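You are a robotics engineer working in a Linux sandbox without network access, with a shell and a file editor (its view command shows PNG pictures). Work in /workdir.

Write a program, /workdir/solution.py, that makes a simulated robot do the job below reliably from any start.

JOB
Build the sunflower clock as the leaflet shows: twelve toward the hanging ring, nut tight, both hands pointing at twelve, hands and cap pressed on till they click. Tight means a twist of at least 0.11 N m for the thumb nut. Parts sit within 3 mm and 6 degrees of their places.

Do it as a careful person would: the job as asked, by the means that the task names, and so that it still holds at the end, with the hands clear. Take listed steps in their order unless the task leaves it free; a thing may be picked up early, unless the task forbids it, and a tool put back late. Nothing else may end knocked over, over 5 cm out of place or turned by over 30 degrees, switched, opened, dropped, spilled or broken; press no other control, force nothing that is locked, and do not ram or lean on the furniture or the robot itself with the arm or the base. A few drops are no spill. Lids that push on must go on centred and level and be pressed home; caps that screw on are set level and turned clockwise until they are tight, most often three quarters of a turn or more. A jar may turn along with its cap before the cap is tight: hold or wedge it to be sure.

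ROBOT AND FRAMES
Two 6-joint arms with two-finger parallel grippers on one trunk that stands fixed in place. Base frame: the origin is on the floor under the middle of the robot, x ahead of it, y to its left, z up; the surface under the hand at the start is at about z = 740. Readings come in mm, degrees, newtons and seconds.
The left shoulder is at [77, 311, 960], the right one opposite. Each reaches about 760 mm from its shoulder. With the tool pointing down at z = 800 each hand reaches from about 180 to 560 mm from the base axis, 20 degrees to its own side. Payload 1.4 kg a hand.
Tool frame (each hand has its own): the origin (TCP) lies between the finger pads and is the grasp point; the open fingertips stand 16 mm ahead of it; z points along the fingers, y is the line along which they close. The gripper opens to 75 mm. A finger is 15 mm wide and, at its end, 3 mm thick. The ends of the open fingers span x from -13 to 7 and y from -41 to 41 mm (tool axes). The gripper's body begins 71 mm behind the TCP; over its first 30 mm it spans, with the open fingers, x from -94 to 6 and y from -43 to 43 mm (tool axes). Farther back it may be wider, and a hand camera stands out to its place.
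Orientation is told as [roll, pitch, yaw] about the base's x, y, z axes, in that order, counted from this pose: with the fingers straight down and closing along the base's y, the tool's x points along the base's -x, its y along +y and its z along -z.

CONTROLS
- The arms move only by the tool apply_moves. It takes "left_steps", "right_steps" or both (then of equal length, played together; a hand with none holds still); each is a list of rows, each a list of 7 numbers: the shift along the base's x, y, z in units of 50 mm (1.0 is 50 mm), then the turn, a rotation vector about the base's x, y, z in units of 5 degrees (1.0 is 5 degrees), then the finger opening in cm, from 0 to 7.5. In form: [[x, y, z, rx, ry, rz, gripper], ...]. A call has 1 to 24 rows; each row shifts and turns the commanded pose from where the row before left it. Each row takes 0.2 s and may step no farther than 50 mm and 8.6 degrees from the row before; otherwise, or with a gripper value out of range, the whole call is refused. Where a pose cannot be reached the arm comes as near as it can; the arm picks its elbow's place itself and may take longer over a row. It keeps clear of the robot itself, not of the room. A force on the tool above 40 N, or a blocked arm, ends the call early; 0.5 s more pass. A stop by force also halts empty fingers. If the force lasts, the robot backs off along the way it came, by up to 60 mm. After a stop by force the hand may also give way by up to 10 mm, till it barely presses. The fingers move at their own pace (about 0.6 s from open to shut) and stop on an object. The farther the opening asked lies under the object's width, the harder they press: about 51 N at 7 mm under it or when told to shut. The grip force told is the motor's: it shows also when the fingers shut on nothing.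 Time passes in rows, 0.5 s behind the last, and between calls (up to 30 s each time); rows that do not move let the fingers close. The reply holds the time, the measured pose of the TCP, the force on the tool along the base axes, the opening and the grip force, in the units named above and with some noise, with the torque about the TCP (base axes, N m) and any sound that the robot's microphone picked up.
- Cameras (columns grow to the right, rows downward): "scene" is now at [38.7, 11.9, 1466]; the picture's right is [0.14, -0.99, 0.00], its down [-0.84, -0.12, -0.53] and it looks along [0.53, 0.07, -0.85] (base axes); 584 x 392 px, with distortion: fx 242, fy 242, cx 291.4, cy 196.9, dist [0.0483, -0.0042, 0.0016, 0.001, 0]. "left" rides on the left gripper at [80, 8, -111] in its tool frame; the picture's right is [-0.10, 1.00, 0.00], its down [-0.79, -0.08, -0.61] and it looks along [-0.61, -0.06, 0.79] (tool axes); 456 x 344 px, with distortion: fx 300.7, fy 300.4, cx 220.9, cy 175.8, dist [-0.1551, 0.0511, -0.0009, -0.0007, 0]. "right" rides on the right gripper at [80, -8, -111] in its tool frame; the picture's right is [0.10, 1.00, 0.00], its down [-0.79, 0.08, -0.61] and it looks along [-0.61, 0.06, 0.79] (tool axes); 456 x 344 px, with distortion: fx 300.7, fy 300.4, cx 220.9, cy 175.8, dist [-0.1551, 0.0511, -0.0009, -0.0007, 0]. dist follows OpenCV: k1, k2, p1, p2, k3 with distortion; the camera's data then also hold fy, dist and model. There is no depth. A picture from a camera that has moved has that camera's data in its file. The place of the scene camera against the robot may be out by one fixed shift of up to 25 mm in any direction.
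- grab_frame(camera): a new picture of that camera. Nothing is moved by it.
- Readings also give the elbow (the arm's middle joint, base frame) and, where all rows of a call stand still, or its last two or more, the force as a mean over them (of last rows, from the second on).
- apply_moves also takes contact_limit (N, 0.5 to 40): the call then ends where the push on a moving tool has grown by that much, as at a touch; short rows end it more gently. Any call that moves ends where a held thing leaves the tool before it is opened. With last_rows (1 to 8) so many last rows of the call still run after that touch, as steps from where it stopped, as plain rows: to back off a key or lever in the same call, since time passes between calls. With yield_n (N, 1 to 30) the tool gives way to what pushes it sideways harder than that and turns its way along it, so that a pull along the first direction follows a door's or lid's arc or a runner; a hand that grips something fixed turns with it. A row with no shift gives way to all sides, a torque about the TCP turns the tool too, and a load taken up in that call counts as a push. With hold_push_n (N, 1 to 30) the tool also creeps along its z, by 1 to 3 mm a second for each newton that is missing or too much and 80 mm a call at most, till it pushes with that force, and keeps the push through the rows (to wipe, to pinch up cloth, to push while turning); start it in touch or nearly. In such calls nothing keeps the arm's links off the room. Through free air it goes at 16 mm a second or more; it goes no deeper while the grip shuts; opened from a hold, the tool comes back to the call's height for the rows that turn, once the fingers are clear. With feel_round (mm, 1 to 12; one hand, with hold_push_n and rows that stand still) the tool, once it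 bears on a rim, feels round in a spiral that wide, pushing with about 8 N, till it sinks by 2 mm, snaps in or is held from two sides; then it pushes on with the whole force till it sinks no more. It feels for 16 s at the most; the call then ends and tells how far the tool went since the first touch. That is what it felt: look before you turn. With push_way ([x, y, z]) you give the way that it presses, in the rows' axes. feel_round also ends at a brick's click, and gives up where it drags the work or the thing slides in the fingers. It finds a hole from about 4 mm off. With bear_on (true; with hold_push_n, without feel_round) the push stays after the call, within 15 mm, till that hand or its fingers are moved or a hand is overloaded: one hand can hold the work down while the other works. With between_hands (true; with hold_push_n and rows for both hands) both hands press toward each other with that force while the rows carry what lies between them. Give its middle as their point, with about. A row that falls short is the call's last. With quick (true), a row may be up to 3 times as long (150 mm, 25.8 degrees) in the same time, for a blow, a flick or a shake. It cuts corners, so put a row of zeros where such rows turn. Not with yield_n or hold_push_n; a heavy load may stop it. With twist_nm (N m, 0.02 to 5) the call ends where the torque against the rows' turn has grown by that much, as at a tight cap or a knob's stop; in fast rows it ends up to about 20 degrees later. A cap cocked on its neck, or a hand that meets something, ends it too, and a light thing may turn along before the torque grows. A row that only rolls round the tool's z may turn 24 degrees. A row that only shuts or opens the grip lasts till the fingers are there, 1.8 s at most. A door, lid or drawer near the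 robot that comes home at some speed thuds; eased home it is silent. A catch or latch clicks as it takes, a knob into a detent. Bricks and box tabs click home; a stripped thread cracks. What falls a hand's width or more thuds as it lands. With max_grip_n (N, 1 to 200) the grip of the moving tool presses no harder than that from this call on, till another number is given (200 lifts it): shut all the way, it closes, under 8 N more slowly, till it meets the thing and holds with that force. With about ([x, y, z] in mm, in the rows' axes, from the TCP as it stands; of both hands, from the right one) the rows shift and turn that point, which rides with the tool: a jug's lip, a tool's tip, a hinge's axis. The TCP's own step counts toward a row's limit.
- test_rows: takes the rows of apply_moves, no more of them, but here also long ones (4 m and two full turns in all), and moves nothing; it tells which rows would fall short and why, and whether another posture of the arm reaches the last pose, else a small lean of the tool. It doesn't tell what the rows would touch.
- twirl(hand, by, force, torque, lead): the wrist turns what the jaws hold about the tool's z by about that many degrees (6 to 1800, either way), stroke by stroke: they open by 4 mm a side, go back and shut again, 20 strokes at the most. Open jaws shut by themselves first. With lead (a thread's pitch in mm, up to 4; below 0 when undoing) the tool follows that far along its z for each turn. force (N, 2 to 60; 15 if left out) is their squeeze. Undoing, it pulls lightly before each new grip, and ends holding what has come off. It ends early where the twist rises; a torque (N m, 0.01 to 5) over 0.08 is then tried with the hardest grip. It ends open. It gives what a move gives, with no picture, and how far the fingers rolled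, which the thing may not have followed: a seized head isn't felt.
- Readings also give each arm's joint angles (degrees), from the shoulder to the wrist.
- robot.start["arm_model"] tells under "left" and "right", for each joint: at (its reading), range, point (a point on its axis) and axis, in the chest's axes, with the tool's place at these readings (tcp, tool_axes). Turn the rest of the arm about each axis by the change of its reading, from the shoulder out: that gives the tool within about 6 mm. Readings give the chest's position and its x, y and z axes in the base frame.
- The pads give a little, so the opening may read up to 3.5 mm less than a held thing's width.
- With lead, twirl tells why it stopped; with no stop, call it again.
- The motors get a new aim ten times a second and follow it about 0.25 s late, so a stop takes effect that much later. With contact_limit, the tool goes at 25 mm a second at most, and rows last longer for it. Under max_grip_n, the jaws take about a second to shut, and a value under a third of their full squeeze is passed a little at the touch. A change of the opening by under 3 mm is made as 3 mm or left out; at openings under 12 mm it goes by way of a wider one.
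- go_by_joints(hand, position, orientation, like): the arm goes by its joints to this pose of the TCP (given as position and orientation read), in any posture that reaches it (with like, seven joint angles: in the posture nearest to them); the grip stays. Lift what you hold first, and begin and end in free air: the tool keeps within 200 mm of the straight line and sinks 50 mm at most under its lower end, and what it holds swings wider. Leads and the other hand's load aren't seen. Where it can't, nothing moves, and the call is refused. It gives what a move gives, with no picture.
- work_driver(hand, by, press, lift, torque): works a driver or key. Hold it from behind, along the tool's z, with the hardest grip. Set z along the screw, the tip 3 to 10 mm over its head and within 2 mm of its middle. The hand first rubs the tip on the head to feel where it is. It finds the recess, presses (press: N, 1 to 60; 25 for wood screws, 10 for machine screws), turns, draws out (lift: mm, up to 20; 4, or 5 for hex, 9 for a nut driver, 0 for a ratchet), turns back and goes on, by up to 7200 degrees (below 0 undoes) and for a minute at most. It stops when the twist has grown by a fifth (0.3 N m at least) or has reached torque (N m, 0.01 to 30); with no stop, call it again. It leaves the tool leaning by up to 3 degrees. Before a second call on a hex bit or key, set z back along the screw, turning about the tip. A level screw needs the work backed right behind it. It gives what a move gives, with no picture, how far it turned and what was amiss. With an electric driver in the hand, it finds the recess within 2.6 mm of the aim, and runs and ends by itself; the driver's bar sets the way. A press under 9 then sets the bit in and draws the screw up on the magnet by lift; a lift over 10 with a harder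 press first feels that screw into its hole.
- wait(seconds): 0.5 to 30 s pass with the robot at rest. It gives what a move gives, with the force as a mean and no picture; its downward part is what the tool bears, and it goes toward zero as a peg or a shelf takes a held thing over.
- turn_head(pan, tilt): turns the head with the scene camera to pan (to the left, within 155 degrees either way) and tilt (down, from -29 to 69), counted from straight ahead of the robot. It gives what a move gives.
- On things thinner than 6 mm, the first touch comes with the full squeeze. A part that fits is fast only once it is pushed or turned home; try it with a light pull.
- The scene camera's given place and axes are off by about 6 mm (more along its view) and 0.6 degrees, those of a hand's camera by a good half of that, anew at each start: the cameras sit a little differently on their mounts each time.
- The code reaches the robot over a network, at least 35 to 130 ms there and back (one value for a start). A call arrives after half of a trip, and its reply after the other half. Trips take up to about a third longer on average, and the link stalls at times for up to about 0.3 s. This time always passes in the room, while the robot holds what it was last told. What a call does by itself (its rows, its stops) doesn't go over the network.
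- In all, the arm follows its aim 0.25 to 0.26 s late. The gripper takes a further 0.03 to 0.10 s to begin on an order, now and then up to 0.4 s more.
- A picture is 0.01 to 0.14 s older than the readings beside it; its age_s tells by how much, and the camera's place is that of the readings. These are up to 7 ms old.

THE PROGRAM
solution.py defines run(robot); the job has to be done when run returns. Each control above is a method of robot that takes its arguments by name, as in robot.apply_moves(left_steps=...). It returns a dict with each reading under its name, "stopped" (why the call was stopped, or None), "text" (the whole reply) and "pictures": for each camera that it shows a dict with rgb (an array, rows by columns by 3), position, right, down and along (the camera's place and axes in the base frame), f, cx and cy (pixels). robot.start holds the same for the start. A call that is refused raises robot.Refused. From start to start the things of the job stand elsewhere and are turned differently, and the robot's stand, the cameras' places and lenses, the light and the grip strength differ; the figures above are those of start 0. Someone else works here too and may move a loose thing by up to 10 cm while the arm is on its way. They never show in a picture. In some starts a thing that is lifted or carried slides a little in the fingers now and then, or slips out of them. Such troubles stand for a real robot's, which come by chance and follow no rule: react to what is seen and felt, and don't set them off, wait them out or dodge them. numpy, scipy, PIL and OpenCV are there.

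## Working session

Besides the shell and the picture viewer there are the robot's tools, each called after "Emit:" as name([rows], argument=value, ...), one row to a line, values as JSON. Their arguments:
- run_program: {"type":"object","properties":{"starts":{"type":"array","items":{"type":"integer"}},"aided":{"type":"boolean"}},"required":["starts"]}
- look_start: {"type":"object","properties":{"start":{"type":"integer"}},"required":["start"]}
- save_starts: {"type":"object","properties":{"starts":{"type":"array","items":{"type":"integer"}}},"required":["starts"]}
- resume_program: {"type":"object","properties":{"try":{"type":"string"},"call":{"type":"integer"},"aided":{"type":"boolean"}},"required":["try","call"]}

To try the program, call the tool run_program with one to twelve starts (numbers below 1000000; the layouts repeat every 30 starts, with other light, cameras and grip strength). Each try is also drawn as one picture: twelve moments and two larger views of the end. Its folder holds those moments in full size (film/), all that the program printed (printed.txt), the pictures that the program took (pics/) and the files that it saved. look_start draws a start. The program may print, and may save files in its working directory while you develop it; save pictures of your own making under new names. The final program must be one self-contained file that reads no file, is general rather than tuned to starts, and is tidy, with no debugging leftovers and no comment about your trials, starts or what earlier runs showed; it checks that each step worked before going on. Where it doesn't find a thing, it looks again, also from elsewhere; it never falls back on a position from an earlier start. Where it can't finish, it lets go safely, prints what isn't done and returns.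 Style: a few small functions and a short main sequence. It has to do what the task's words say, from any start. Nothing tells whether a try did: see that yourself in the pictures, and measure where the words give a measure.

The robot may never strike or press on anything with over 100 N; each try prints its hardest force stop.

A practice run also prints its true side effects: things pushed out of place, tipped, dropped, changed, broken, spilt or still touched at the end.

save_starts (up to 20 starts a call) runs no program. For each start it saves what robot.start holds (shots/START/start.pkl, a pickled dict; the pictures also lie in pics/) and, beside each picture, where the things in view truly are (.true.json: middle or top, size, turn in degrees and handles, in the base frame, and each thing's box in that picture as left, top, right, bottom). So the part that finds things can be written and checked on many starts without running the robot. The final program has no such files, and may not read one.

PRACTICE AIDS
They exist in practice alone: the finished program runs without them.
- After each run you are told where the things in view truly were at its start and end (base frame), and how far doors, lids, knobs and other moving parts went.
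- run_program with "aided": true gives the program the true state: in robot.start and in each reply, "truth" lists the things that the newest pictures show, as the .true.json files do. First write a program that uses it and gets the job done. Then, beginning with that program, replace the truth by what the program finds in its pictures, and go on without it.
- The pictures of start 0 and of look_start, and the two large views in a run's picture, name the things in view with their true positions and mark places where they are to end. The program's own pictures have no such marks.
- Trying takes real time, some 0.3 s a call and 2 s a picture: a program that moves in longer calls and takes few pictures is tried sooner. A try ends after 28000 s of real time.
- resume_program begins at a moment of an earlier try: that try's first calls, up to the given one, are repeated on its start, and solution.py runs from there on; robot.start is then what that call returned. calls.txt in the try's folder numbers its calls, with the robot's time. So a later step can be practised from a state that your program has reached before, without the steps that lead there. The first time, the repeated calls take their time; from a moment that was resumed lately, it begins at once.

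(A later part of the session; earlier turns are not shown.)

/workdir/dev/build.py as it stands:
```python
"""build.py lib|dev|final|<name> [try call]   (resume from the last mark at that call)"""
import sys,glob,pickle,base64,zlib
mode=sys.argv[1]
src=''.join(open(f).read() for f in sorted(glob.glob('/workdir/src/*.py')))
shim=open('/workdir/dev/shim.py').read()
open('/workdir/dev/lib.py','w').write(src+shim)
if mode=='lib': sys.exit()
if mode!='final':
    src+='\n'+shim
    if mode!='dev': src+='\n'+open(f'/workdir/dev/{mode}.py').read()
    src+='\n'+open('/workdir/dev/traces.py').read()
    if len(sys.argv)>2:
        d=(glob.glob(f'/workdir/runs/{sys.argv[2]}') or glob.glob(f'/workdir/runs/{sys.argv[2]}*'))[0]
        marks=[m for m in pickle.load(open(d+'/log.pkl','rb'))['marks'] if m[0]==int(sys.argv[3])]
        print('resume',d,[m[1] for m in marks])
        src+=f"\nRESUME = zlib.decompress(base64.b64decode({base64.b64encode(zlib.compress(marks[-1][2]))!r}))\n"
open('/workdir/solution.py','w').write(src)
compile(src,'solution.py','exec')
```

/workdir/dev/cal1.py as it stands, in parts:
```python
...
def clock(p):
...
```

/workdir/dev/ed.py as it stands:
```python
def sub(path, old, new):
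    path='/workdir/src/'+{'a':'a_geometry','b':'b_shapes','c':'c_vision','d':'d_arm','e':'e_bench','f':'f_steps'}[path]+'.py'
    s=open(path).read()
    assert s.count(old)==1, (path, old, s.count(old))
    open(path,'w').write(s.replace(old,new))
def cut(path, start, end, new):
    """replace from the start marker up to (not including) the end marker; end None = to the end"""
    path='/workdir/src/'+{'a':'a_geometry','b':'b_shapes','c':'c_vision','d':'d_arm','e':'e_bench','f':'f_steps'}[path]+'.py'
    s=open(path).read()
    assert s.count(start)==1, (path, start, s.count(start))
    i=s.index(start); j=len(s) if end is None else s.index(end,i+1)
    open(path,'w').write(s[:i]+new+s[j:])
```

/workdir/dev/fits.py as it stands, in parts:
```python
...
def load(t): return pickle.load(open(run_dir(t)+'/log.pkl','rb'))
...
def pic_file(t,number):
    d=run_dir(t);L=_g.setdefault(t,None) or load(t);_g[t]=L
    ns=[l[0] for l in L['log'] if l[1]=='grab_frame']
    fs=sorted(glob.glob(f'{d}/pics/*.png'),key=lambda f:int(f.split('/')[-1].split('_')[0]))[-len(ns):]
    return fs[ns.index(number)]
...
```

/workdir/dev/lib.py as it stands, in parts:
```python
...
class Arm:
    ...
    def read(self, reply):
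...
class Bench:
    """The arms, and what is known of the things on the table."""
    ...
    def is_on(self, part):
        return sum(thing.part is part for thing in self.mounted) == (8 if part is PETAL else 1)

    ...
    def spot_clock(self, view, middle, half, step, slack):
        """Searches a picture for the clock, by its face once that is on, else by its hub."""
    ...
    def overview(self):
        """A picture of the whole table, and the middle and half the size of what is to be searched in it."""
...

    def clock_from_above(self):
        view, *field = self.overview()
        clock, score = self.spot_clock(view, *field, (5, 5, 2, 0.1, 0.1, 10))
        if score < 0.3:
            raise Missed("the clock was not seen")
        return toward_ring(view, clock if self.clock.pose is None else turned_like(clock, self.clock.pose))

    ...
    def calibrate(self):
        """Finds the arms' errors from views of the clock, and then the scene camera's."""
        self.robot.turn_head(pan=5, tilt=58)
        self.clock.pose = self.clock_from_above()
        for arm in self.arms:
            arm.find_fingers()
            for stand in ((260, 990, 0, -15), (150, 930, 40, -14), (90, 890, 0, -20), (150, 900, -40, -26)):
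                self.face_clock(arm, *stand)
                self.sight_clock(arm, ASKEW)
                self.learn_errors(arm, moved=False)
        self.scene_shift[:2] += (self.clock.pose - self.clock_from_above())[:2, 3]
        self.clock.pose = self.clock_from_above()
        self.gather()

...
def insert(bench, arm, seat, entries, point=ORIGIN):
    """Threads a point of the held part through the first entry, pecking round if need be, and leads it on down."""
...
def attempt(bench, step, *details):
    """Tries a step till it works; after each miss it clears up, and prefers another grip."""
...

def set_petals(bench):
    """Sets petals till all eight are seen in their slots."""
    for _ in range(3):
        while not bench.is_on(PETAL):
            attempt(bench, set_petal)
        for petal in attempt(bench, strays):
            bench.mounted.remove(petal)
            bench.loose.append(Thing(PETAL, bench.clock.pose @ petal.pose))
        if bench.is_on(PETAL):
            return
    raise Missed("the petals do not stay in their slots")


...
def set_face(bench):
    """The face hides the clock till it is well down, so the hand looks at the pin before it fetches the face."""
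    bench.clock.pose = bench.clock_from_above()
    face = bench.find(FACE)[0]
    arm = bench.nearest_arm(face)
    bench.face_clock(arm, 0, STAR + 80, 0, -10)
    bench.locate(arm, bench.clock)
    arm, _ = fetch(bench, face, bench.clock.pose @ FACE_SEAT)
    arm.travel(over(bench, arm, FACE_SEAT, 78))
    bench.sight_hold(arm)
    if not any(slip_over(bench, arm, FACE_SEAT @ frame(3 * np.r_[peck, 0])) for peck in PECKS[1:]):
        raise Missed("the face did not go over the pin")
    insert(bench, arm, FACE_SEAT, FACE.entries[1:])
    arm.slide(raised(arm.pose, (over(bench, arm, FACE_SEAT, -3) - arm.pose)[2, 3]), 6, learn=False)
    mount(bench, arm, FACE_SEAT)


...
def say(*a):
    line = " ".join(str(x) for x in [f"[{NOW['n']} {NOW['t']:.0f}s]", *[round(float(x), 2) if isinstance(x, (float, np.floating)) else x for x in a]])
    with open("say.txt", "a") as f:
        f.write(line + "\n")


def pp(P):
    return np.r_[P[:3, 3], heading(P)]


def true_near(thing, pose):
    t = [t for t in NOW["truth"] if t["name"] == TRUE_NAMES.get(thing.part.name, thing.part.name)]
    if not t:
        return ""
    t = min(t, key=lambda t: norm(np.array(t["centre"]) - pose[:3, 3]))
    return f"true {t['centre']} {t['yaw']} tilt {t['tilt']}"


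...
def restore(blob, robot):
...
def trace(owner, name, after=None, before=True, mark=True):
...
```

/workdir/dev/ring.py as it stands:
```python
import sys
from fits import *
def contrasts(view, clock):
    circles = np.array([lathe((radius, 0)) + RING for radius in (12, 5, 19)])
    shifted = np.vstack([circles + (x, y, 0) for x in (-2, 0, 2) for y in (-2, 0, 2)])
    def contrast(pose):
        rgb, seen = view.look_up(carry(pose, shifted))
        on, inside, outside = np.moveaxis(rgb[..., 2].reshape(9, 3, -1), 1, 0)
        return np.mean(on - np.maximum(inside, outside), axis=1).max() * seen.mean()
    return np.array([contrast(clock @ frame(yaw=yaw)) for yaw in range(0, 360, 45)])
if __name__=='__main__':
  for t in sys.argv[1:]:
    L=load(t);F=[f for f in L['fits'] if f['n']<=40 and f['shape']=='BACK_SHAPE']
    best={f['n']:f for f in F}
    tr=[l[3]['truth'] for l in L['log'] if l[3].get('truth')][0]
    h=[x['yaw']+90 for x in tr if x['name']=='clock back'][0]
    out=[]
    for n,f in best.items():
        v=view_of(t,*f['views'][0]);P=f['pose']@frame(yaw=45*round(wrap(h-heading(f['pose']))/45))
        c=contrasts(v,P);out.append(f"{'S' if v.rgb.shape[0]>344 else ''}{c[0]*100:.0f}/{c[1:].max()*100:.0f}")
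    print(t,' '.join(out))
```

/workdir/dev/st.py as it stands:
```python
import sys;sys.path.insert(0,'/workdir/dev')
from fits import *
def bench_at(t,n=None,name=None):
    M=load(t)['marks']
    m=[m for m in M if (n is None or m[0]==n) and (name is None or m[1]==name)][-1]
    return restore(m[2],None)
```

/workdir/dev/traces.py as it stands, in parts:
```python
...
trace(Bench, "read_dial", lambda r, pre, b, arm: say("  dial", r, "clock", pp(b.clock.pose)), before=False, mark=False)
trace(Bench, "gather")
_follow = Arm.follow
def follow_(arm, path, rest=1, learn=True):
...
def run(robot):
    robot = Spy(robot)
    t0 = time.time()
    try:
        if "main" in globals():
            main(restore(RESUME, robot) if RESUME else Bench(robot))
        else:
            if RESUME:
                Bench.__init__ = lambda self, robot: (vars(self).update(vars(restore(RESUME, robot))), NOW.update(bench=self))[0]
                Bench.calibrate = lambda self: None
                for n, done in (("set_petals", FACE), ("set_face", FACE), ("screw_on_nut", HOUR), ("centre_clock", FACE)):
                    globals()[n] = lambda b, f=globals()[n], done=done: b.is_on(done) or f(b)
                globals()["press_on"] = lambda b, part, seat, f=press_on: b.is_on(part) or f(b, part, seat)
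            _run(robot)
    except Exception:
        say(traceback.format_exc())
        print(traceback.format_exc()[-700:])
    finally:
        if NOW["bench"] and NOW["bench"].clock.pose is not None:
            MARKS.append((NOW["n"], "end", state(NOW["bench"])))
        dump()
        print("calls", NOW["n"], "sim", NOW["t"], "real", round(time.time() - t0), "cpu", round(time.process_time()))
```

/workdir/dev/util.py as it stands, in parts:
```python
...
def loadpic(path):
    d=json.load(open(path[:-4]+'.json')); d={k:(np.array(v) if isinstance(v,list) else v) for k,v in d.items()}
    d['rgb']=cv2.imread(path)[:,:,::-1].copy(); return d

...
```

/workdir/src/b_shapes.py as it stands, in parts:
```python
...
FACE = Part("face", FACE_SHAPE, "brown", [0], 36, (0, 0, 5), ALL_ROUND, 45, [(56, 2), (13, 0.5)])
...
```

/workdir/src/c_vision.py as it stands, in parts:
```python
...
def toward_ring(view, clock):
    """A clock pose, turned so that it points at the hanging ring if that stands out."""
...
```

```bash
cd /workdir/dev && cat > /tmp/q.py <<'E'
import sys;sys.path.insert(0,'/workdir/dev')
from st import *
from ring import contrasts
for t in ('038_start89','038_start79','038_start74','036_start34','036_start42','036_start49','036_start53','036_start37'):
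    L=load(t)
    ms=[m for m in L['marks'] if m[1]=='gather' and len(restore(m[2],None).mounted) in range(5,9)]
    for m in ms[-1:]:
        b=restore(m[2],None)
        n=[l[0] for l in L['log'] if l[0]>m[0] and l[1]=='grab_frame' and l[2]['camera']=='scene'][0]
        p=loadpic(pic_file(t,n))
        class R:
            def grab_frame(self,camera): return {'pictures':{'scene':p}}
        b.robot=R();b.use=lambda a:None
        view,*field=b.overview()
        c,s=b.spot_clock(view,*field,(5, 5, 2, 0.1, 0.1, 10))
        c2=b.clock_from_above()
        print(t,len(b.mounted),round(s,2),pp(c2),pp(b.clock.pose),(contrasts(view,c2)*100).round())
E
python3 /tmp/q.py
```

```text
038_start89 5 0.69 [453.3  12.8 773.6  91.9] [454.6   6.6 776.2  92.2] [21. -3. -2. -1. -2. -2. -2. -3.]
038_start79 7 0.64 [446.2  10.9 773.5   3.1] [444.    6.5 775.    2.1] [24. -2. -1. -2. -2. -1. -1. -1.]
038_start74 7 0.61 [454.7  23.2 773.    2.4] [453.9  18.4 775.3   2.2] [12. -2. -2. -4. -3. -1. -2. -1.]
036_start49 5 0.63 [ 434.5   14.3  773.2 -149.5] [ 431.6   16.6  773.6 -149.8] [28. -1. -1. -1. -1. -2. -1. -2.]
036_start53 5 0.63 [ 458.6   18.6  773.6 -167.2] [ 457.8   18.   772.4 -166.4] [25. -1. -2. -2. -2. -2. -2. -2.]
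```

```bash
cd /workdir/dev && python3 - <<'E'
from ed import *
sub('e','''    def clock_from_above(self):
''','''    def find_clock(self):
        """Looks for the clock and its hanging ring with the head."""
''')
sub('e','''        return toward_ring(view, clock if''','''        self.clock.pose = toward_ring(view, clock if''')
sub('e','''        self.clock.pose = self.clock_from_above()
        for arm in self.arms:''','''        self.find_clock()
        for arm in self.arms:''')
sub('e','''        self.scene_shift[:2] += (self.clock.pose - self.clock_from_above())[:2, 3]
        self.clock.pose = self.clock_from_above()
''','''        true = self.clock.pose
        self.find_clock()
        self.scene_shift[:2] += (true - self.clock.pose)[:2, 3]
        self.find_clock()
''')
sub('f','''    bench.clock.pose = bench.clock_from_above()
''','')
sub('f','''        set_petals(bench)
        attempt(bench, set_face)''','''        set_petals(bench)
        attempt(bench, Bench.find_clock)
        attempt(bench, set_face)''')
s=open('traces.py').read()
s=s.replace('''                globals()["press_on"] =''','''                Bench.find_clock = lambda b, f=Bench.find_clock: b.is_on(FACE) or f(b)
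                globals()["press_on"] =''')
s=s.replace('''trace(Bench, "gather")''','''trace(Bench, "gather")
trace(Bench, "find_clock", lambda r, pre, b: say("  found clock", pp(b.clock.pose), true_near(b.clock, b.clock.pose)), before=False, mark=False)''')
open('traces.py','w').write(s)
E
python3 build.py dev && rm -rf /tmp/src039 && cp -r ../src /tmp/src039
```

```text
(no output)
```

Emit:
run_program(starts=[111,107,91,94,102,119,103,106,95,98,115,118], aided=true)

```text
start 111: the program ran to its end; ended at 2044 s after 1502 calls; force stops 0; side effects: none; picture: runs/039_start111/film.png
truly, at the start (base frame, mm): clock back middle [567.0, 105.0, 794.0], turned -90.0 degrees; wooden petal middle [290.0, 309.0, 745.0], turned -19.0 degrees; wooden petal middle [495.0, 304.0, 754.0], turned -147.0 degrees; wooden petal middle [585.0, 329.0, 754.0], turned 90.0 degrees; wooden petal middle [660.0, 329.0, 754.0], turned 90.0 degrees; wooden petal middle [360.0, -86.0, 751.0], turned -142.0 degrees; wooden petal middle [474.0, -310.0, 754.0], turned 1.0 degrees; wooden petal middle [560.0, 501.0, 754.0], turned 1.0 degrees; wooden petal middle [674.0, 521.0, 754.0], turned 114.0 degrees; seed face middle [630.0, -116.0, 758.0], turned 0.0 degrees; thumb nut middle [517.0, 435.0, 753.0], turned 106.0 degrees; hour hand middle [461.0, -230.0, 753.0], turned -90.0 degrees; end cap middle [444.0, 550.0, 746.0], turned -27.0 degrees; sunflower clock parts board middle [555.0, 105.0, 744.0], turned -90.0 degrees
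truly, at the end (base frame, mm): clock back middle [461.0, 48.0, 794.0], turned -88.0 degrees; wooden petal middle [528.0, 17.0, 778.0], turned -21.0 degrees; wooden petal middle [525.0, 83.0, 778.0], turned 26.0 degrees; wooden petal middle [478.0, 127.0, 778.0], turned 71.0 degrees; wooden petal middle [369.0, 77.0, 778.0], turned 160.0 degrees; wooden petal middle [482.0, -29.0, 778.0], turned -67.0 degrees; wooden petal middle [418.0, -31.0, 778.0], turned -112.0 degrees; wooden petal middle [413.0, 125.0, 778.0], turned 115.0 degrees; wooden petal middle [371.0, 14.0, 778.0], turned -158.0 degrees; seed face middle [449.0, 47.0, 792.0], turned -88.0 degrees; thumb nut middle [449.0, 47.0, 805.0], turned 19.0 degrees; hour hand middle [464.0, 48.0, 817.0], turned -88.0 degrees; minute hand middle [474.0, 48.0, 828.0], turned -88.0 degrees; end cap middle [449.0, 47.0, 839.0], turned 98.0 degrees; coffee bean beaker middle [340.0, -650.0, 920.0], turned 90.0 degrees; sponge middle [485.0, -555.0, 896.0]
Missed: the cap can't be brought to its place.
Missed: the cap can't be brought to its place.
The clock is built.
calls 1502 sim 2043.6 real 4803 cpu 145

start 107: the program ran to its end; ended at 1437 s after 1116 calls; force stops 0; side effects: none; picture: runs/039_start107/film.png
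truly, at the start (base frame, mm): clock back middle [567.0, 105.0, 794.0], turned -90.0 degrees; wooden petal middle [405.0, 499.0, 754.0], turned -148.0 degrees; wooden petal middle [311.0, 318.0, 745.0], turned 33.0 degrees; wooden petal middle [585.0, 329.0, 754.0], turned 90.0 degrees; wooden petal middle [660.0, 329.0, 754.0], turned 90.0 degrees; wooden petal middle [418.0, -144.0, 754.0], turned 83.0 degrees; wooden petal middle [510.0, -119.0, 754.0], turned -90.0 degrees; wooden petal middle [558.0, 524.0, 754.0], turned 11.0 degrees; wooden petal middle [707.0, 488.0, 754.0], turned -57.0 degrees; seed face middle [625.0, -166.0, 758.0], turned 91.0 degrees; thumb nut middle [482.0, 370.0, 753.0], turned 143.0 degrees; hour hand middle [461.0, -230.0, 753.0], turned -90.0 degrees; minute hand middle [581.0, -255.0, 753.0], turned -90.0 degrees; end cap middle [223.0, 348.0, 746.0], turned -71.0 degrees; coffee bean beaker middle [340.0, -650.0, 920.0], turned 90.0 degrees; sponge middle [485.0, -555.0, 896.0]
truly, at the end (base frame, mm): clock back middle [461.0, 48.0, 794.0], turned -88.0 degrees; wooden petal middle [527.0, 83.0, 778.0], turned 24.0 degrees; wooden petal middle [529.0, 18.0, 778.0], turned -21.0 degrees; wooden petal middle [479.0, 127.0, 778.0], turned 69.0 degrees; wooden petal middle [370.0, 78.0, 778.0], turned 160.0 degrees; wooden petal middle [419.0, -32.0, 778.0], turned -111.0 degrees; wooden petal middle [483.0, -29.0, 778.0], turned -66.0 degrees; wooden petal middle [414.0, 126.0, 778.0], turned 114.0 degrees; wooden petal middle [372.0, 13.0, 778.0], turned -156.0 degrees; seed face middle [449.0, 48.0, 792.0], turned -88.0 degrees; thumb nut middle [449.0, 48.0, 805.0], turned 52.0 degrees; hour hand middle [464.0, 49.0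, 817.0], turned -88.0 degrees; minute hand middle [474.0, 49.0, 828.0], turned -88.0 degrees; end cap middle [449.0, 48.0, 839.0], turned -13.0 degrees; coffee bean beaker middle [340.0, -650.0, 920.0], turned 90.0 degrees; sponge middle [485.0, -555.0, 896.0]
The clock is built.
calls 1116 sim 1436.7 real 4021 cpu 84

start 91: the program ran to its end; ended at 1403 s after 1154 calls; force stops 0; side effects: none; picture: runs/039_start91/film.png
truly, at the start (base frame, mm): clock back middle [567.0, 105.0, 794.0], turned -90.0 degrees; wooden petal middle [346.0, 299.0, 750.0], turned -13.0 degrees; wooden petal middle [477.0, 394.0, 754.0], turned 88.0 degrees; wooden petal middle [585.0, 329.0, 754.0], turned 90.0 degrees; wooden petal middle [660.0, 329.0, 754.0], turned 90.0 degrees; wooden petal middle [285.0, 14.0, 745.0], turned 73.0 degrees; wooden petal middle [510.0, -119.0, 754.0], turned -90.0 degrees; wooden petal middle [585.0, 454.0, 754.0], turned 90.0 degrees; wooden petal middle [679.0, 492.0, 754.0], turned 7.0 degrees; seed face middle [630.0, -135.0, 758.0], turned -90.0 degrees; thumb nut middle [512.0, 515.0, 753.0], turned 32.0 degrees; hour hand middle [461.0, -230.0, 753.0], turned -90.0 degrees; minute hand middle [581.0, -255.0, 753.0], turned -90.0 degrees; end cap middle [370.0, 435.0, 747.0], turned -92.0 degrees; coffee bean beaker middle [340.0, -650.0, 920.0], turned 90.0 degrees; sponge middle [485.0, -555.0, 896.0]
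truly, at the end (base frame, mm): clock back middle [455.0, 51.0, 794.0], turned -92.0 degrees; wooden petal middle [520.0, 17.0, 778.0], turned -25.0 degrees; wooden petal middle [523.0, 82.0, 778.0], turned 22.0 degrees; wooden petal middle [479.0, 129.0, 778.0], turned 65.0 degrees; wooden petal middle [367.0, 87.0, 778.0], turned 155.0 degrees; wooden petal middle [472.0, -28.0, 778.0], turned -71.0 degrees; wooden petal middle [408.0, -25.0, 778.0], turned -115.0 degrees; wooden petal middle [414.0, 131.0, 778.0], turned 110.0 degrees; wooden petal middle [364.0, 22.0, 778.0], turned -160.0 degrees; seed face middle [443.0, 52.0, 792.0], turned -92.0 degrees; thumb nut middle [443.0, 52.0, 805.0], turned -69.0 degrees; hour hand middle [459.0, 52.0, 817.0], turned -91.0 degrees; minute hand middle [469.0, 51.0, 828.0], turned -92.0 degrees; end cap middle [443.0, 52.0, 839.0], turned 168.0 degrees; coffee bean beaker middle [340.0, -650.0, 920.0], turned 90.0 degrees; sponge middle [485.0, -555.0, 896.0]
Missed: the petal is not where it was.
The clock is built.
calls 1154 sim 1402.9 real 3977 cpu 90

start 94: the program ran to its end; ended at 1485 s after 1189 calls; force stops 0; side effects: none; picture: runs/039_start94/film.png
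truly, at the start (base frame, mm): clock back middle [567.0, 105.0, 794.0], turned -90.0 degrees; wooden petal middle [453.0, 361.0, 754.0], turned -146.0 degrees; wooden petal middle [239.0, 183.0, 745.0], turned -136.0 degrees; wooden petal middle [585.0, 329.0, 754.0], turned 90.0 degrees; wooden petal middle [660.0, 329.0, 754.0], turned 90.0 degrees; wooden petal middle [360.0, -45.0, 751.0], turned -160.0 degrees; wooden petal middle [442.0, -127.0, 754.0], turned 174.0 degrees; wooden petal middle [728.0, 454.0, 753.0], turned 95.0 degrees; wooden petal middle [601.0, 463.0, 754.0], turned 56.0 degrees; seed face middle [615.0, -130.0, 758.0], turned 42.0 degrees; thumb nut middle [494.0, 469.0, 753.0], turned 114.0 degrees; hour hand middle [461.0, -230.0, 753.0], turned -90.0 degrees; minute hand middle [581.0, -255.0, 753.0], turned -90.0 degrees; end cap middle [441.0, 559.0, 747.0], turned 167.0 degrees; coffee bean beaker middle [340.0, -650.0, 920.0], turned 90.0 degrees; sponge middle [485.0, -555.0, 896.0]
truly, at the end (base frame, mm): clock back middle [459.0, 44.0, 794.0], turned -89.0 degrees; wooden petal middle [525.0, 77.0, 778.0], turned 23.0 degrees; wooden petal middle [525.0, 13.0, 778.0], turned -21.0 degrees; wooden petal middle [478.0, 123.0, 778.0], turned 69.0 degrees; wooden petal middle [368.0, 74.0, 778.0], turned 159.0 degrees; wooden petal middle [480.0, -34.0, 778.0], turned -66.0 degrees; wooden petal middle [416.0, -35.0, 778.0], turned -111.0 degrees; wooden petal middle [369.0, 9.0, 778.0], turned -156.0 degrees; wooden petal middle [413.0, 121.0, 778.0], turned 114.0 degrees; seed face middle [446.0, 43.0, 792.0], turned -88.0 degrees; thumb nut middle [447.0, 43.0, 805.0], turned 17.0 degrees; hour hand middle [462.0, 44.0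, 817.0], turned -89.0 degrees; minute hand middle [472.0, 44.0, 828.0], turned -88.0 degrees; end cap middle [447.0, 43.0, 839.0], turned 131.0 degrees; coffee bean beaker middle [340.0, -650.0, 920.0], turned 90.0 degrees; sponge middle [485.0, -555.0, 896.0]
The clock is built.
calls 1189 sim 1484.8 real 4139 cpu 91

start 102: the program ran to its end; ended at 1479 s after 1197 calls; force stops 0; side effects: none; picture: runs/039_start102/film.png
truly, at the start (base frame, mm): clock back middle [567.0, 105.0, 794.0], turned -90.0 degrees; wooden petal middle [471.0, 313.0, 754.0], turned 15.0 degrees; wooden petal middle [448.0, 514.0, 754.0], turned 127.0 degrees; wooden petal middle [585.0, 329.0, 754.0], turned 90.0 degrees; wooden petal middle [680.0, 368.0, 754.0], turned -3.0 degrees; wooden petal middle [287.0, -9.0, 745.0], turned -6.0 degrees; wooden petal middle [347.0, -145.0, 745.0], turned 111.0 degrees; wooden petal middle [622.0, 514.0, 754.0], turned -26.0 degrees; wooden petal middle [728.0, 507.0, 753.0], turned 103.0 degrees; seed face middle [630.0, -135.0, 758.0], turned -90.0 degrees; thumb nut middle [505.0, 435.0, 753.0], turned -90.0 degrees; hour hand middle [461.0, -230.0, 753.0], turned -90.0 degrees; end cap middle [322.0, 356.0, 746.0], turned 71.0 degrees; sunflower clock parts board middle [555.0, 105.0, 744.0], turned -90.0 degrees
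truly, at the end (base frame, mm): clock back middle [460.0, 52.0, 794.0], turned -91.0 degrees; wooden petal middle [526.0, 18.0, 778.0], turned -24.0 degrees; wooden petal middle [527.0, 83.0, 778.0], turned 20.0 degrees; wooden petal middle [481.0, 130.0, 778.0], turned 67.0 degrees; wooden petal middle [371.0, 86.0, 778.0], turned 157.0 degrees; wooden petal middle [414.0, -25.0, 778.0], turned -113.0 degrees; wooden petal middle [477.0, -26.0, 778.0], turned -70.0 degrees; wooden petal middle [417.0, 131.0, 778.0], turned 111.0 degrees; wooden petal middle [369.0, 21.0, 778.0], turned -159.0 degrees; seed face middle [447.0, 53.0, 792.0], turned -89.0 degrees; thumb nut middle [447.0, 53.0, 805.0], turned -172.0 degrees; hour hand middle [463.0, 52.0, 817.0], turned -91.0 degrees; minute hand middle [473.0, 52.0, 828.0], turned -91.0 degrees; end cap middle [447.0, 53.0, 839.0], turned 27.0 degrees; coffee bean beaker middle [340.0, -650.0, 920.0], turned 90.0 degrees; sponge middle [485.0, -555.0, 896.0]
Missed: the petal does not sit right.
The clock is built.
calls 1197 sim 1479.1 real 4086 cpu 87

start 119: the program ran to its end; ended at 1276 s after 1079 calls; force stops 0; side effects: none; picture: runs/039_start119/film.png
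truly, at the start (base frame, mm): clock back middle [538.0, 82.0, 794.0], turned 1.0 degrees; wooden petal middle [236.0, 319.0, 745.0], turned 27.0 degrees; wooden petal middle [457.0, 519.0, 754.0], turned -47.0 degrees; wooden petal middle [560.0, 333.0, 754.0], turned -26.0 degrees; wooden petal middle [660.0, 329.0, 754.0], turned 90.0 degrees; wooden petal middle [278.0, -7.0, 745.0], turned -67.0 degrees; wooden petal middle [451.0, -118.0, 754.0], turned 164.0 degrees; wooden petal middle [616.0, 487.0, 754.0], turned -78.0 degrees; wooden petal middle [728.0, 498.0, 754.0], turned 158.0 degrees; seed face middle [603.0, -140.0, 758.0], turned 89.0 degrees; thumb nut middle [477.0, 410.0, 753.0], turned -11.0 degrees; hour hand middle [461.0, -230.0, 753.0], turned -90.0 degrees; minute hand middle [581.0, -255.0, 753.0], turned -90.0 degrees; end cap middle [420.0, 419.0, 755.0], turned -15.0 degrees; sunflower clock parts board middle [555.0, 105.0, 744.0], turned -90.0 degrees; sponge middle [485.0, -555.0, 896.0]
truly, at the end (base frame, mm): clock back middle [444.0, 61.0, 794.0], turned 2.0 degrees; wooden petal middle [524.0, 19.0, 778.0], turned -20.0 degrees; wooden petal middle [521.0, 84.0, 778.0], turned 26.0 degrees; wooden petal middle [474.0, 129.0, 778.0], turned 71.0 degrees; wooden petal middle [366.0, 79.0, 778.0], turned 159.0 degrees; wooden petal middle [414.0, -31.0, 778.0], turned -111.0 degrees; wooden petal middle [479.0, -30.0, 778.0], turned -67.0 degrees; wooden petal middle [411.0, 127.0, 778.0], turned 112.0 degrees; wooden petal middle [368.0, 14.0, 778.0], turned -156.0 degrees; seed face middle [445.0, 49.0, 792.0], turned 2.0 degrees; thumb nut middle [445.0, 48.0, 805.0], turned -99.0 degrees; hour hand middle [444.0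, 64.0, 817.0], turned 1.0 degrees; minute hand middle [444.0, 74.0, 828.0], turned 0.0 degrees; end cap middle [445.0, 48.0, 839.0], turned -59.0 degrees; coffee bean beaker middle [340.0, -650.0, 920.0], turned 90.0 degrees; sponge middle [485.0, -555.0, 896.0]
The clock is built.
calls 1079 sim 1275.5 real 4015 cpu 82

start 103: the program ran to its end; ended at 1518 s after 1246 calls; force stops 0; side effects: none; picture: runs/039_start103/film.png
truly, at the start (base frame, mm): clock back middle [567.0, 105.0, 794.0], turned -90.0 degrees; wooden petal middle [367.0, 317.0, 752.0], turned -31.0 degrees; wooden petal middle [499.0, 306.0, 754.0], turned 63.0 degrees; wooden petal middle [585.0, 329.0, 754.0], turned 90.0 degrees; wooden petal middle [699.0, 391.0, 754.0], turned 8.0 degrees; wooden petal middle [361.0, -141.0, 751.0], turned 151.0 degrees; wooden petal middle [510.0, -119.0, 754.0], turned -90.0 degrees; wooden petal middle [564.0, 483.0, 754.0], turned -92.0 degrees; wooden petal middle [657.0, 528.0, 754.0], turned -43.0 degrees; seed face middle [627.0, -149.0, 758.0], turned 10.0 degrees; thumb nut middle [506.0, 507.0, 753.0], turned -92.0 degrees; hour hand middle [461.0, -230.0, 753.0], turned -90.0 degrees; minute hand middle [581.0, -255.0, 753.0], turned -90.0 degrees; end cap middle [266.0, 456.0, 746.0], turned 61.0 degrees; coffee bean beaker middle [340.0, -650.0, 920.0], turned 90.0 degrees; sponge middle [485.0, -555.0, 896.0]
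truly, at the end (base frame, mm): clock back middle [458.0, 52.0, 794.0], turned -88.0 degrees; wooden petal middle [526.0, 22.0, 778.0], turned -20.0 degrees; wooden petal middle [522.0, 87.0, 778.0], turned 25.0 degrees; wooden petal middle [475.0, 131.0, 778.0], turned 71.0 degrees; wooden petal middle [369.0, 17.0, 778.0], turned -156.0 degrees; wooden petal middle [480.0, -25.0, 778.0], turned -65.0 degrees; wooden petal middle [417.0, -27.0, 778.0], turned -111.0 degrees; wooden petal middle [410.0, 129.0, 778.0], turned 115.0 degrees; wooden petal middle [366.0, 81.0, 778.0], turned 159.0 degrees; seed face middle [445.0, 52.0, 792.0], turned -88.0 degrees; thumb nut middle [446.0, 51.0, 805.0], turned 168.0 degrees; hour hand middle [461.0, 52.0, 817.0], turned -88.0 degrees; minute hand middle [471.0, 53.0, 828.0], turned -87.0 degrees; end cap middle [446.0, 51.0, 839.0], turned -43.0 degrees; coffee bean beaker middle [340.0, -650.0, 920.0], turned 90.0 degrees; sponge middle [485.0, -555.0, 896.0]
Missed: the hour hand did not click.
Missed: the minute hand did not click.
The clock is built.
calls 1246 sim 1518.2 real 4268 cpu 91

start 106: the program ran to its end; ended at 1756 s after 1526 calls; force stops 1, the hardest at 40 N; side effects: none; picture: runs/039_start106/film.png
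truly, at the start (base frame, mm): clock back middle [567.0, 5.0, 794.0], turned -90.0 degrees; wooden petal middle [236.0, 131.0, 745.0], turned -46.0 degrees; wooden petal middle [483.0, 257.0, 754.0], turned 73.0 degrees; wooden petal middle [585.0, 229.0, 754.0], turned 90.0 degrees; wooden petal middle [660.0, 229.0, 754.0], turned 90.0 degrees; wooden petal middle [361.0, -192.0, 750.0], turned -57.0 degrees; wooden petal middle [517.0, -423.0, 752.0], turned -160.0 degrees; wooden petal middle [580.0, 414.0, 754.0], turned 176.0 degrees; wooden petal middle [731.0, 286.0, 752.0], turned 94.0 degrees; seed face middle [567.0, -235.0, 758.0], turned 5.0 degrees; thumb nut middle [487.0, 417.0, 753.0], turned 44.0 degrees; hour hand middle [461.0, -330.0, 753.0], turned -90.0 degrees; minute hand middle [581.0, -355.0, 753.0], turned -90.0 degrees; end cap middle [331.0, 241.0, 746.0], turned -20.0 degrees; sunflower clock parts board middle [555.0, 5.0, 744.0], turned -90.0 degrees
truly, at the end (base frame, mm): clock back middle [458.0, 49.0, 794.0], turned -89.0 degrees; wooden petal middle [525.0, 17.0, 778.0], turned -22.0 degrees; wooden petal middle [524.0, 82.0, 778.0], turned 24.0 degrees; wooden petal middle [478.0, 127.0, 778.0], turned 68.0 degrees; wooden petal middle [367.0, 79.0, 778.0], turned 159.0 degrees; wooden petal middle [480.0, -29.0, 778.0], turned -66.0 degrees; wooden petal middle [415.0, -30.0, 778.0], turned -112.0 degrees; wooden petal middle [413.0, 126.0, 778.0], turned 114.0 degrees; wooden petal middle [369.0, 14.0, 778.0], turned -156.0 degrees; seed face middle [446.0, 48.0, 792.0], turned -89.0 degrees; thumb nut middle [446.0, 48.0, 805.0], turned -40.0 degrees; hour hand middle [462.0, 49.0, 817.0], turned -88.0 degrees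; minute hand middle [472.0, 49.0, 828.0], turned -88.0 degrees; end cap middle [446.0, 48.0, 839.0], turned -45.0 degrees; sponge middle [485.0, -655.0, 896.0]
Missed: the hour hand did not click.
Missed: the hour hand did not click.
Missed: the hour hand did not click.
Missed: the hour hand did not click.
Missed: the minute hand did not click.
Missed: the left arm was stopped: stopped in row 1 (left hand): the force on the tool passed its limit at 40 N (the readings are from after the stop); the commanded pose is now the measured one.
The clock is built.
calls 1526 sim 1755.8 real 4796 cpu 126

start 95: the program ran to its end; ended at 1274 s after 1092 calls; force stops 0; side effects: none; picture: runs/039_start95/film.png
truly, at the start (base frame, mm): clock back middle [567.0, 105.0, 794.0], turned -90.0 degrees; wooden petal middle [404.0, 299.0, 754.0], turned 37.0 degrees; wooden petal middle [505.0, 343.0, 754.0], turned -103.0 degrees; wooden petal middle [585.0, 329.0, 754.0], turned 90.0 degrees; wooden petal middle [660.0, 329.0, 754.0], turned 90.0 degrees; wooden petal middle [475.0, -129.0, 754.0], turned 163.0 degrees; wooden petal middle [320.0, -16.0, 745.0], turned 49.0 degrees; wooden petal middle [551.0, 536.0, 752.0], turned -152.0 degrees; wooden petal middle [668.0, 482.0, 754.0], turned -120.0 degrees; seed face middle [630.0, -135.0, 758.0], turned -90.0 degrees; thumb nut middle [505.0, 435.0, 753.0], turned -90.0 degrees; hour hand middle [461.0, -230.0, 753.0], turned -90.0 degrees; minute hand middle [581.0, -255.0, 753.0], turned -90.0 degrees; end cap middle [403.0, 475.0, 755.0], turned -106.0 degrees; sunflower clock parts board middle [555.0, 105.0, 744.0], turned -90.0 degrees
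truly, at the end (base frame, mm): clock back middle [455.0, 49.0, 794.0], turned -88.0 degrees; wooden petal middle [521.0, 19.0, 778.0], turned -21.0 degrees; wooden petal middle [519.0, 84.0, 778.0], turned 24.0 degrees; wooden petal middle [472.0, 128.0, 778.0], turned 70.0 degrees; wooden petal middle [363.0, 79.0, 778.0], turned 160.0 degrees; wooden petal middle [412.0, -31.0, 778.0], turned -111.0 degrees; wooden petal middle [476.0, -28.0, 778.0], turned -67.0 degrees; wooden petal middle [408.0, 127.0, 778.0], turned 113.0 degrees; wooden petal middle [365.0, 14.0, 778.0], turned -155.0 degrees; seed face middle [442.0, 49.0, 792.0], turned -88.0 degrees; thumb nut middle [442.0, 49.0, 805.0], turned 175.0 degrees; hour hand middle [458.0, 49.0, 817.0], turned -88.0 degrees; minute hand middle [468.0, 50.0, 828.0], turned -88.0 degrees; end cap middle [442.0, 49.0, 839.0], turned -165.0 degrees; coffee bean beaker middle [340.0, -650.0, 920.0], turned 90.0 degrees; sponge middle [485.0, -555.0, 896.0]
Missed: the petal does not sit right.
The clock is built.
calls 1092 sim 1274.4 real 3949 cpu 81

start 98: the program ran to its end; ended at 1406 s after 1183 calls; force stops 0; side effects: none; picture: runs/039_start98/film.png
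truly, at the start (base frame, mm): clock back middle [567.0, 105.0, 794.0], turned -90.0 degrees; wooden petal middle [432.0, 384.0, 754.0], turned -85.0 degrees; wooden petal middle [311.0, 333.0, 745.0], turned -123.0 degrees; wooden petal middle [585.0, 329.0, 754.0], turned 90.0 degrees; wooden petal middle [713.0, 365.0, 754.0], turned -13.0 degrees; wooden petal middle [487.0, -131.0, 754.0], turned -163.0 degrees; wooden petal middle [319.0, -30.0, 745.0], turned 37.0 degrees; wooden petal middle [574.0, 449.0, 754.0], turned -102.0 degrees; wooden petal middle [691.0, 475.0, 754.0], turned -9.0 degrees; seed face middle [630.0, -135.0, 758.0], turned -90.0 degrees; thumb nut middle [487.0, 482.0, 753.0], turned -118.0 degrees; hour hand middle [461.0, -230.0, 753.0], turned -90.0 degrees; end cap middle [302.0, 417.0, 746.0], turned 165.0 degrees; sunflower clock parts board middle [555.0, 105.0, 744.0], turned -90.0 degrees
truly, at the end (base frame, mm): clock back middle [457.0, 45.0, 794.0], turned -89.0 degrees; wooden petal middle [523.0, 80.0, 778.0], turned 24.0 degrees; wooden petal middle [523.0, 15.0, 778.0], turned -21.0 degrees; wooden petal middle [476.0, 124.0, 778.0], turned 68.0 degrees; wooden petal middle [367.0, 12.0, 778.0], turned -158.0 degrees; wooden petal middle [413.0, -34.0, 778.0], turned -113.0 degrees; wooden petal middle [479.0, -33.0, 778.0], turned -66.0 degrees; wooden petal middle [411.0, 122.0, 778.0], turned 114.0 degrees; wooden petal middle [367.0, 76.0, 778.0], turned 158.0 degrees; seed face middle [444.0, 45.0, 792.0], turned -89.0 degrees; thumb nut middle [445.0, 45.0, 805.0], turned 138.0 degrees; hour hand middle [460.0, 45.0, 817.0], turned -88.0 degrees; minute hand middle [470.0, 45.0, 828.0], turned -90.0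 degrees; end cap middle [445.0, 45.0, 839.0], turned 89.0 degrees; coffee bean beaker middle [340.0, -650.0, 920.0], turned 90.0 degrees; sponge middle [485.0, -555.0, 896.0]
Missed: the fingers did not get down beside the petal.
The clock is built.
calls 1183 sim 1406.2 real 4113 cpu 85

start 115: the program ran to its end; ended at 1290 s after 1096 calls; force stops 0; side effects: none; picture: runs/039_start115/film.png
truly, at the start (base frame, mm): clock back middle [567.0, 105.0, 794.0], turned -90.0 degrees; wooden petal middle [230.0, 171.0, 745.0], turned 102.0 degrees; wooden petal middle [458.0, 364.0, 754.0], turned 6.0 degrees; wooden petal middle [585.0, 329.0, 754.0], turned 90.0 degrees; wooden petal middle [711.0, 393.0, 754.0], turned -98.0 degrees; wooden petal middle [370.0, -136.0, 752.0], turned -147.0 degrees; wooden petal middle [432.0, -315.0, 754.0], turned 107.0 degrees; wooden petal middle [552.0, 511.0, 754.0], turned -161.0 degrees; wooden petal middle [671.0, 517.0, 754.0], turned -78.0 degrees; seed face middle [630.0, -135.0, 758.0], turned -90.0 degrees; thumb nut middle [505.0, 435.0, 753.0], turned -90.0 degrees; hour hand middle [461.0, -230.0, 753.0], turned -90.0 degrees; end cap middle [461.0, 313.0, 755.0], turned -147.0 degrees; sunflower clock parts board middle [555.0, 105.0, 744.0], turned -90.0 degrees
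truly, at the end (base frame, mm): clock back middle [457.0, 47.0, 794.0], turned -88.0 degrees; wooden petal middle [523.0, 18.0, 778.0], turned -20.0 degrees; wooden petal middle [521.0, 82.0, 778.0], turned 25.0 degrees; wooden petal middle [475.0, 125.0, 778.0], turned 70.0 degrees; wooden petal middle [368.0, 12.0, 778.0], turned -155.0 degrees; wooden petal middle [479.0, -30.0, 778.0], turned -66.0 degrees; wooden petal middle [415.0, -33.0, 778.0], turned -111.0 degrees; wooden petal middle [411.0, 123.0, 778.0], turned 112.0 degrees; wooden petal middle [367.0, 75.0, 778.0], turned 160.0 degrees; seed face middle [445.0, 46.0, 792.0], turned -88.0 degrees; thumb nut middle [445.0, 46.0, 805.0], turned 178.0 degrees; hour hand middle [460.0, 46.0, 817.0], turned -89.0 degrees; minute hand middle [470.0, 47.0, 828.0], turned -87.0 degrees; end cap middle [445.0, 46.0, 839.0], turned -176.0 degrees; coffee bean beaker middle [340.0, -650.0, 920.0], turned 90.0 degrees; sponge middle [485.0, -555.0, 896.0]
Missed: the petal is out of reach.
The clock is built.
calls 1096 sim 1289.6 real 3964 cpu 98

start 118: the program ran to its end; ended at 1279 s after 1124 calls; force stops 1, the hardest at 40 N; side effects: none; picture: runs/039_start118/film.png
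truly, at the start (base frame, mm): clock back middle [541.0, 108.0, 794.0], turned -91.0 degrees; wooden petal middle [324.0, 349.0, 745.0], turned -59.0 degrees; wooden petal middle [473.0, 326.0, 754.0], turned 109.0 degrees; wooden petal middle [562.0, 332.0, 754.0], turned 89.0 degrees; wooden petal middle [637.0, 330.0, 754.0], turned 89.0 degrees; wooden petal middle [333.0, -24.0, 745.0], turned -98.0 degrees; wooden petal middle [480.0, -115.0, 754.0], turned -91.0 degrees; wooden petal middle [564.0, 457.0, 754.0], turned 89.0 degrees; wooden petal middle [660.0, 499.0, 754.0], turned -57.0 degrees; seed face middle [599.0, -133.0, 758.0], turned -91.0 degrees; thumb nut middle [470.0, 493.0, 753.0], turned -123.0 degrees; hour hand middle [428.0, -225.0, 753.0], turned -91.0 degrees; end cap middle [384.0, 492.0, 755.0], turned 157.0 degrees; sunflower clock parts board middle [528.0, 108.0, 744.0], turned -91.0 degrees
truly, at the end (base frame, mm): clock back middle [430.0, 45.0, 794.0], turned -87.0 degrees; wooden petal middle [498.0, 16.0, 778.0], turned -20.0 degrees; wooden petal middle [496.0, 81.0, 778.0], turned 25.0 degrees; wooden petal middle [447.0, 124.0, 778.0], turned 70.0 degrees; wooden petal middle [339.0, 73.0, 778.0], turned 161.0 degrees; wooden petal middle [454.0, -31.0, 778.0], turned -65.0 degrees; wooden petal middle [389.0, -36.0, 778.0], turned -110.0 degrees; wooden petal middle [383.0, 121.0, 778.0], turned 115.0 degrees; wooden petal middle [341.0, 8.0, 778.0], turned -155.0 degrees; seed face middle [418.0, 45.0, 792.0], turned -87.0 degrees; thumb nut middle [418.0, 44.0, 805.0], turned 139.0 degrees; hour hand middle [434.0, 45.0, 817.0], turned -87.0 degrees; minute hand middle [444.0, 46.0, 828.0], turned -88.0 degrees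; end cap middle [418.0, 44.0, 839.0], turned 87.0 degrees; coffee bean beaker middle [340.0, -650.0, 920.0], turned 90.0 degrees; sponge middle [485.0, -555.0, 896.0]
Missed: the right arm was stopped: stopped in row 12 (right hand): the force on the tool passed its limit at 40 N (the readings are from after the stop); the commanded pose is now the measured one.
Missed: the face is not where it was.
The clock is built.
calls 1124 sim 1278.9 real 3958 cpu 90
```

```bash
cd /workdir; ls; ls dev src; wc -l src/*; ls runs | tail -20
```

```text
dev
pics
runs
shots
solution.py
src
start0
dev:
an1.py
build.py
cal1.py
cal2.py
cal3.py
cal4.py
cal5.py
clockcal.pkl
crop.py
dq.py
drags.py
drift.py
e1.py
e10.py
e11.py
e12.py
e13.py
e2.py
e3.py
e4.py
e5.py
e6.py
e7.py
e8.py
e9.py
ed.py
em.py
facecal.pkl
facefit.py
fit0.py
fits.py
glare.py
hi.sh
holdz.py
kin.py
kin0.py
lib.py
mock.py
mont.py
nutz.py
pecks.py
push_sim.py
ring.py
say.sh
shim.py
slid.py
slid2.py
slid3.py
st.py
starterr.pkl
t1.py
t2.py
traces.py
truecam.py
ts.py
ts2.py
tsurvey.py
util.py

src:
a_geometry.py
b_shapes.py
c_vision.py
d_arm.py
e_bench.py
f_steps.py
  136 src/a_geometry.py
  117 src/b_shapes.py
  275 src/c_vision.py
  199 src/d_arm.py
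  429 src/e_bench.py
  402 src/f_steps.py
 1558 total
038_start73
038_start74
038_start76
038_start77
038_start79
038_start81
038_start83
038_start89
039_start102
039_start103
039_start106
039_start107
039_start111
039_start115
039_start118
039_start119
039_start91
039_start94
039_start95
039_start98
```

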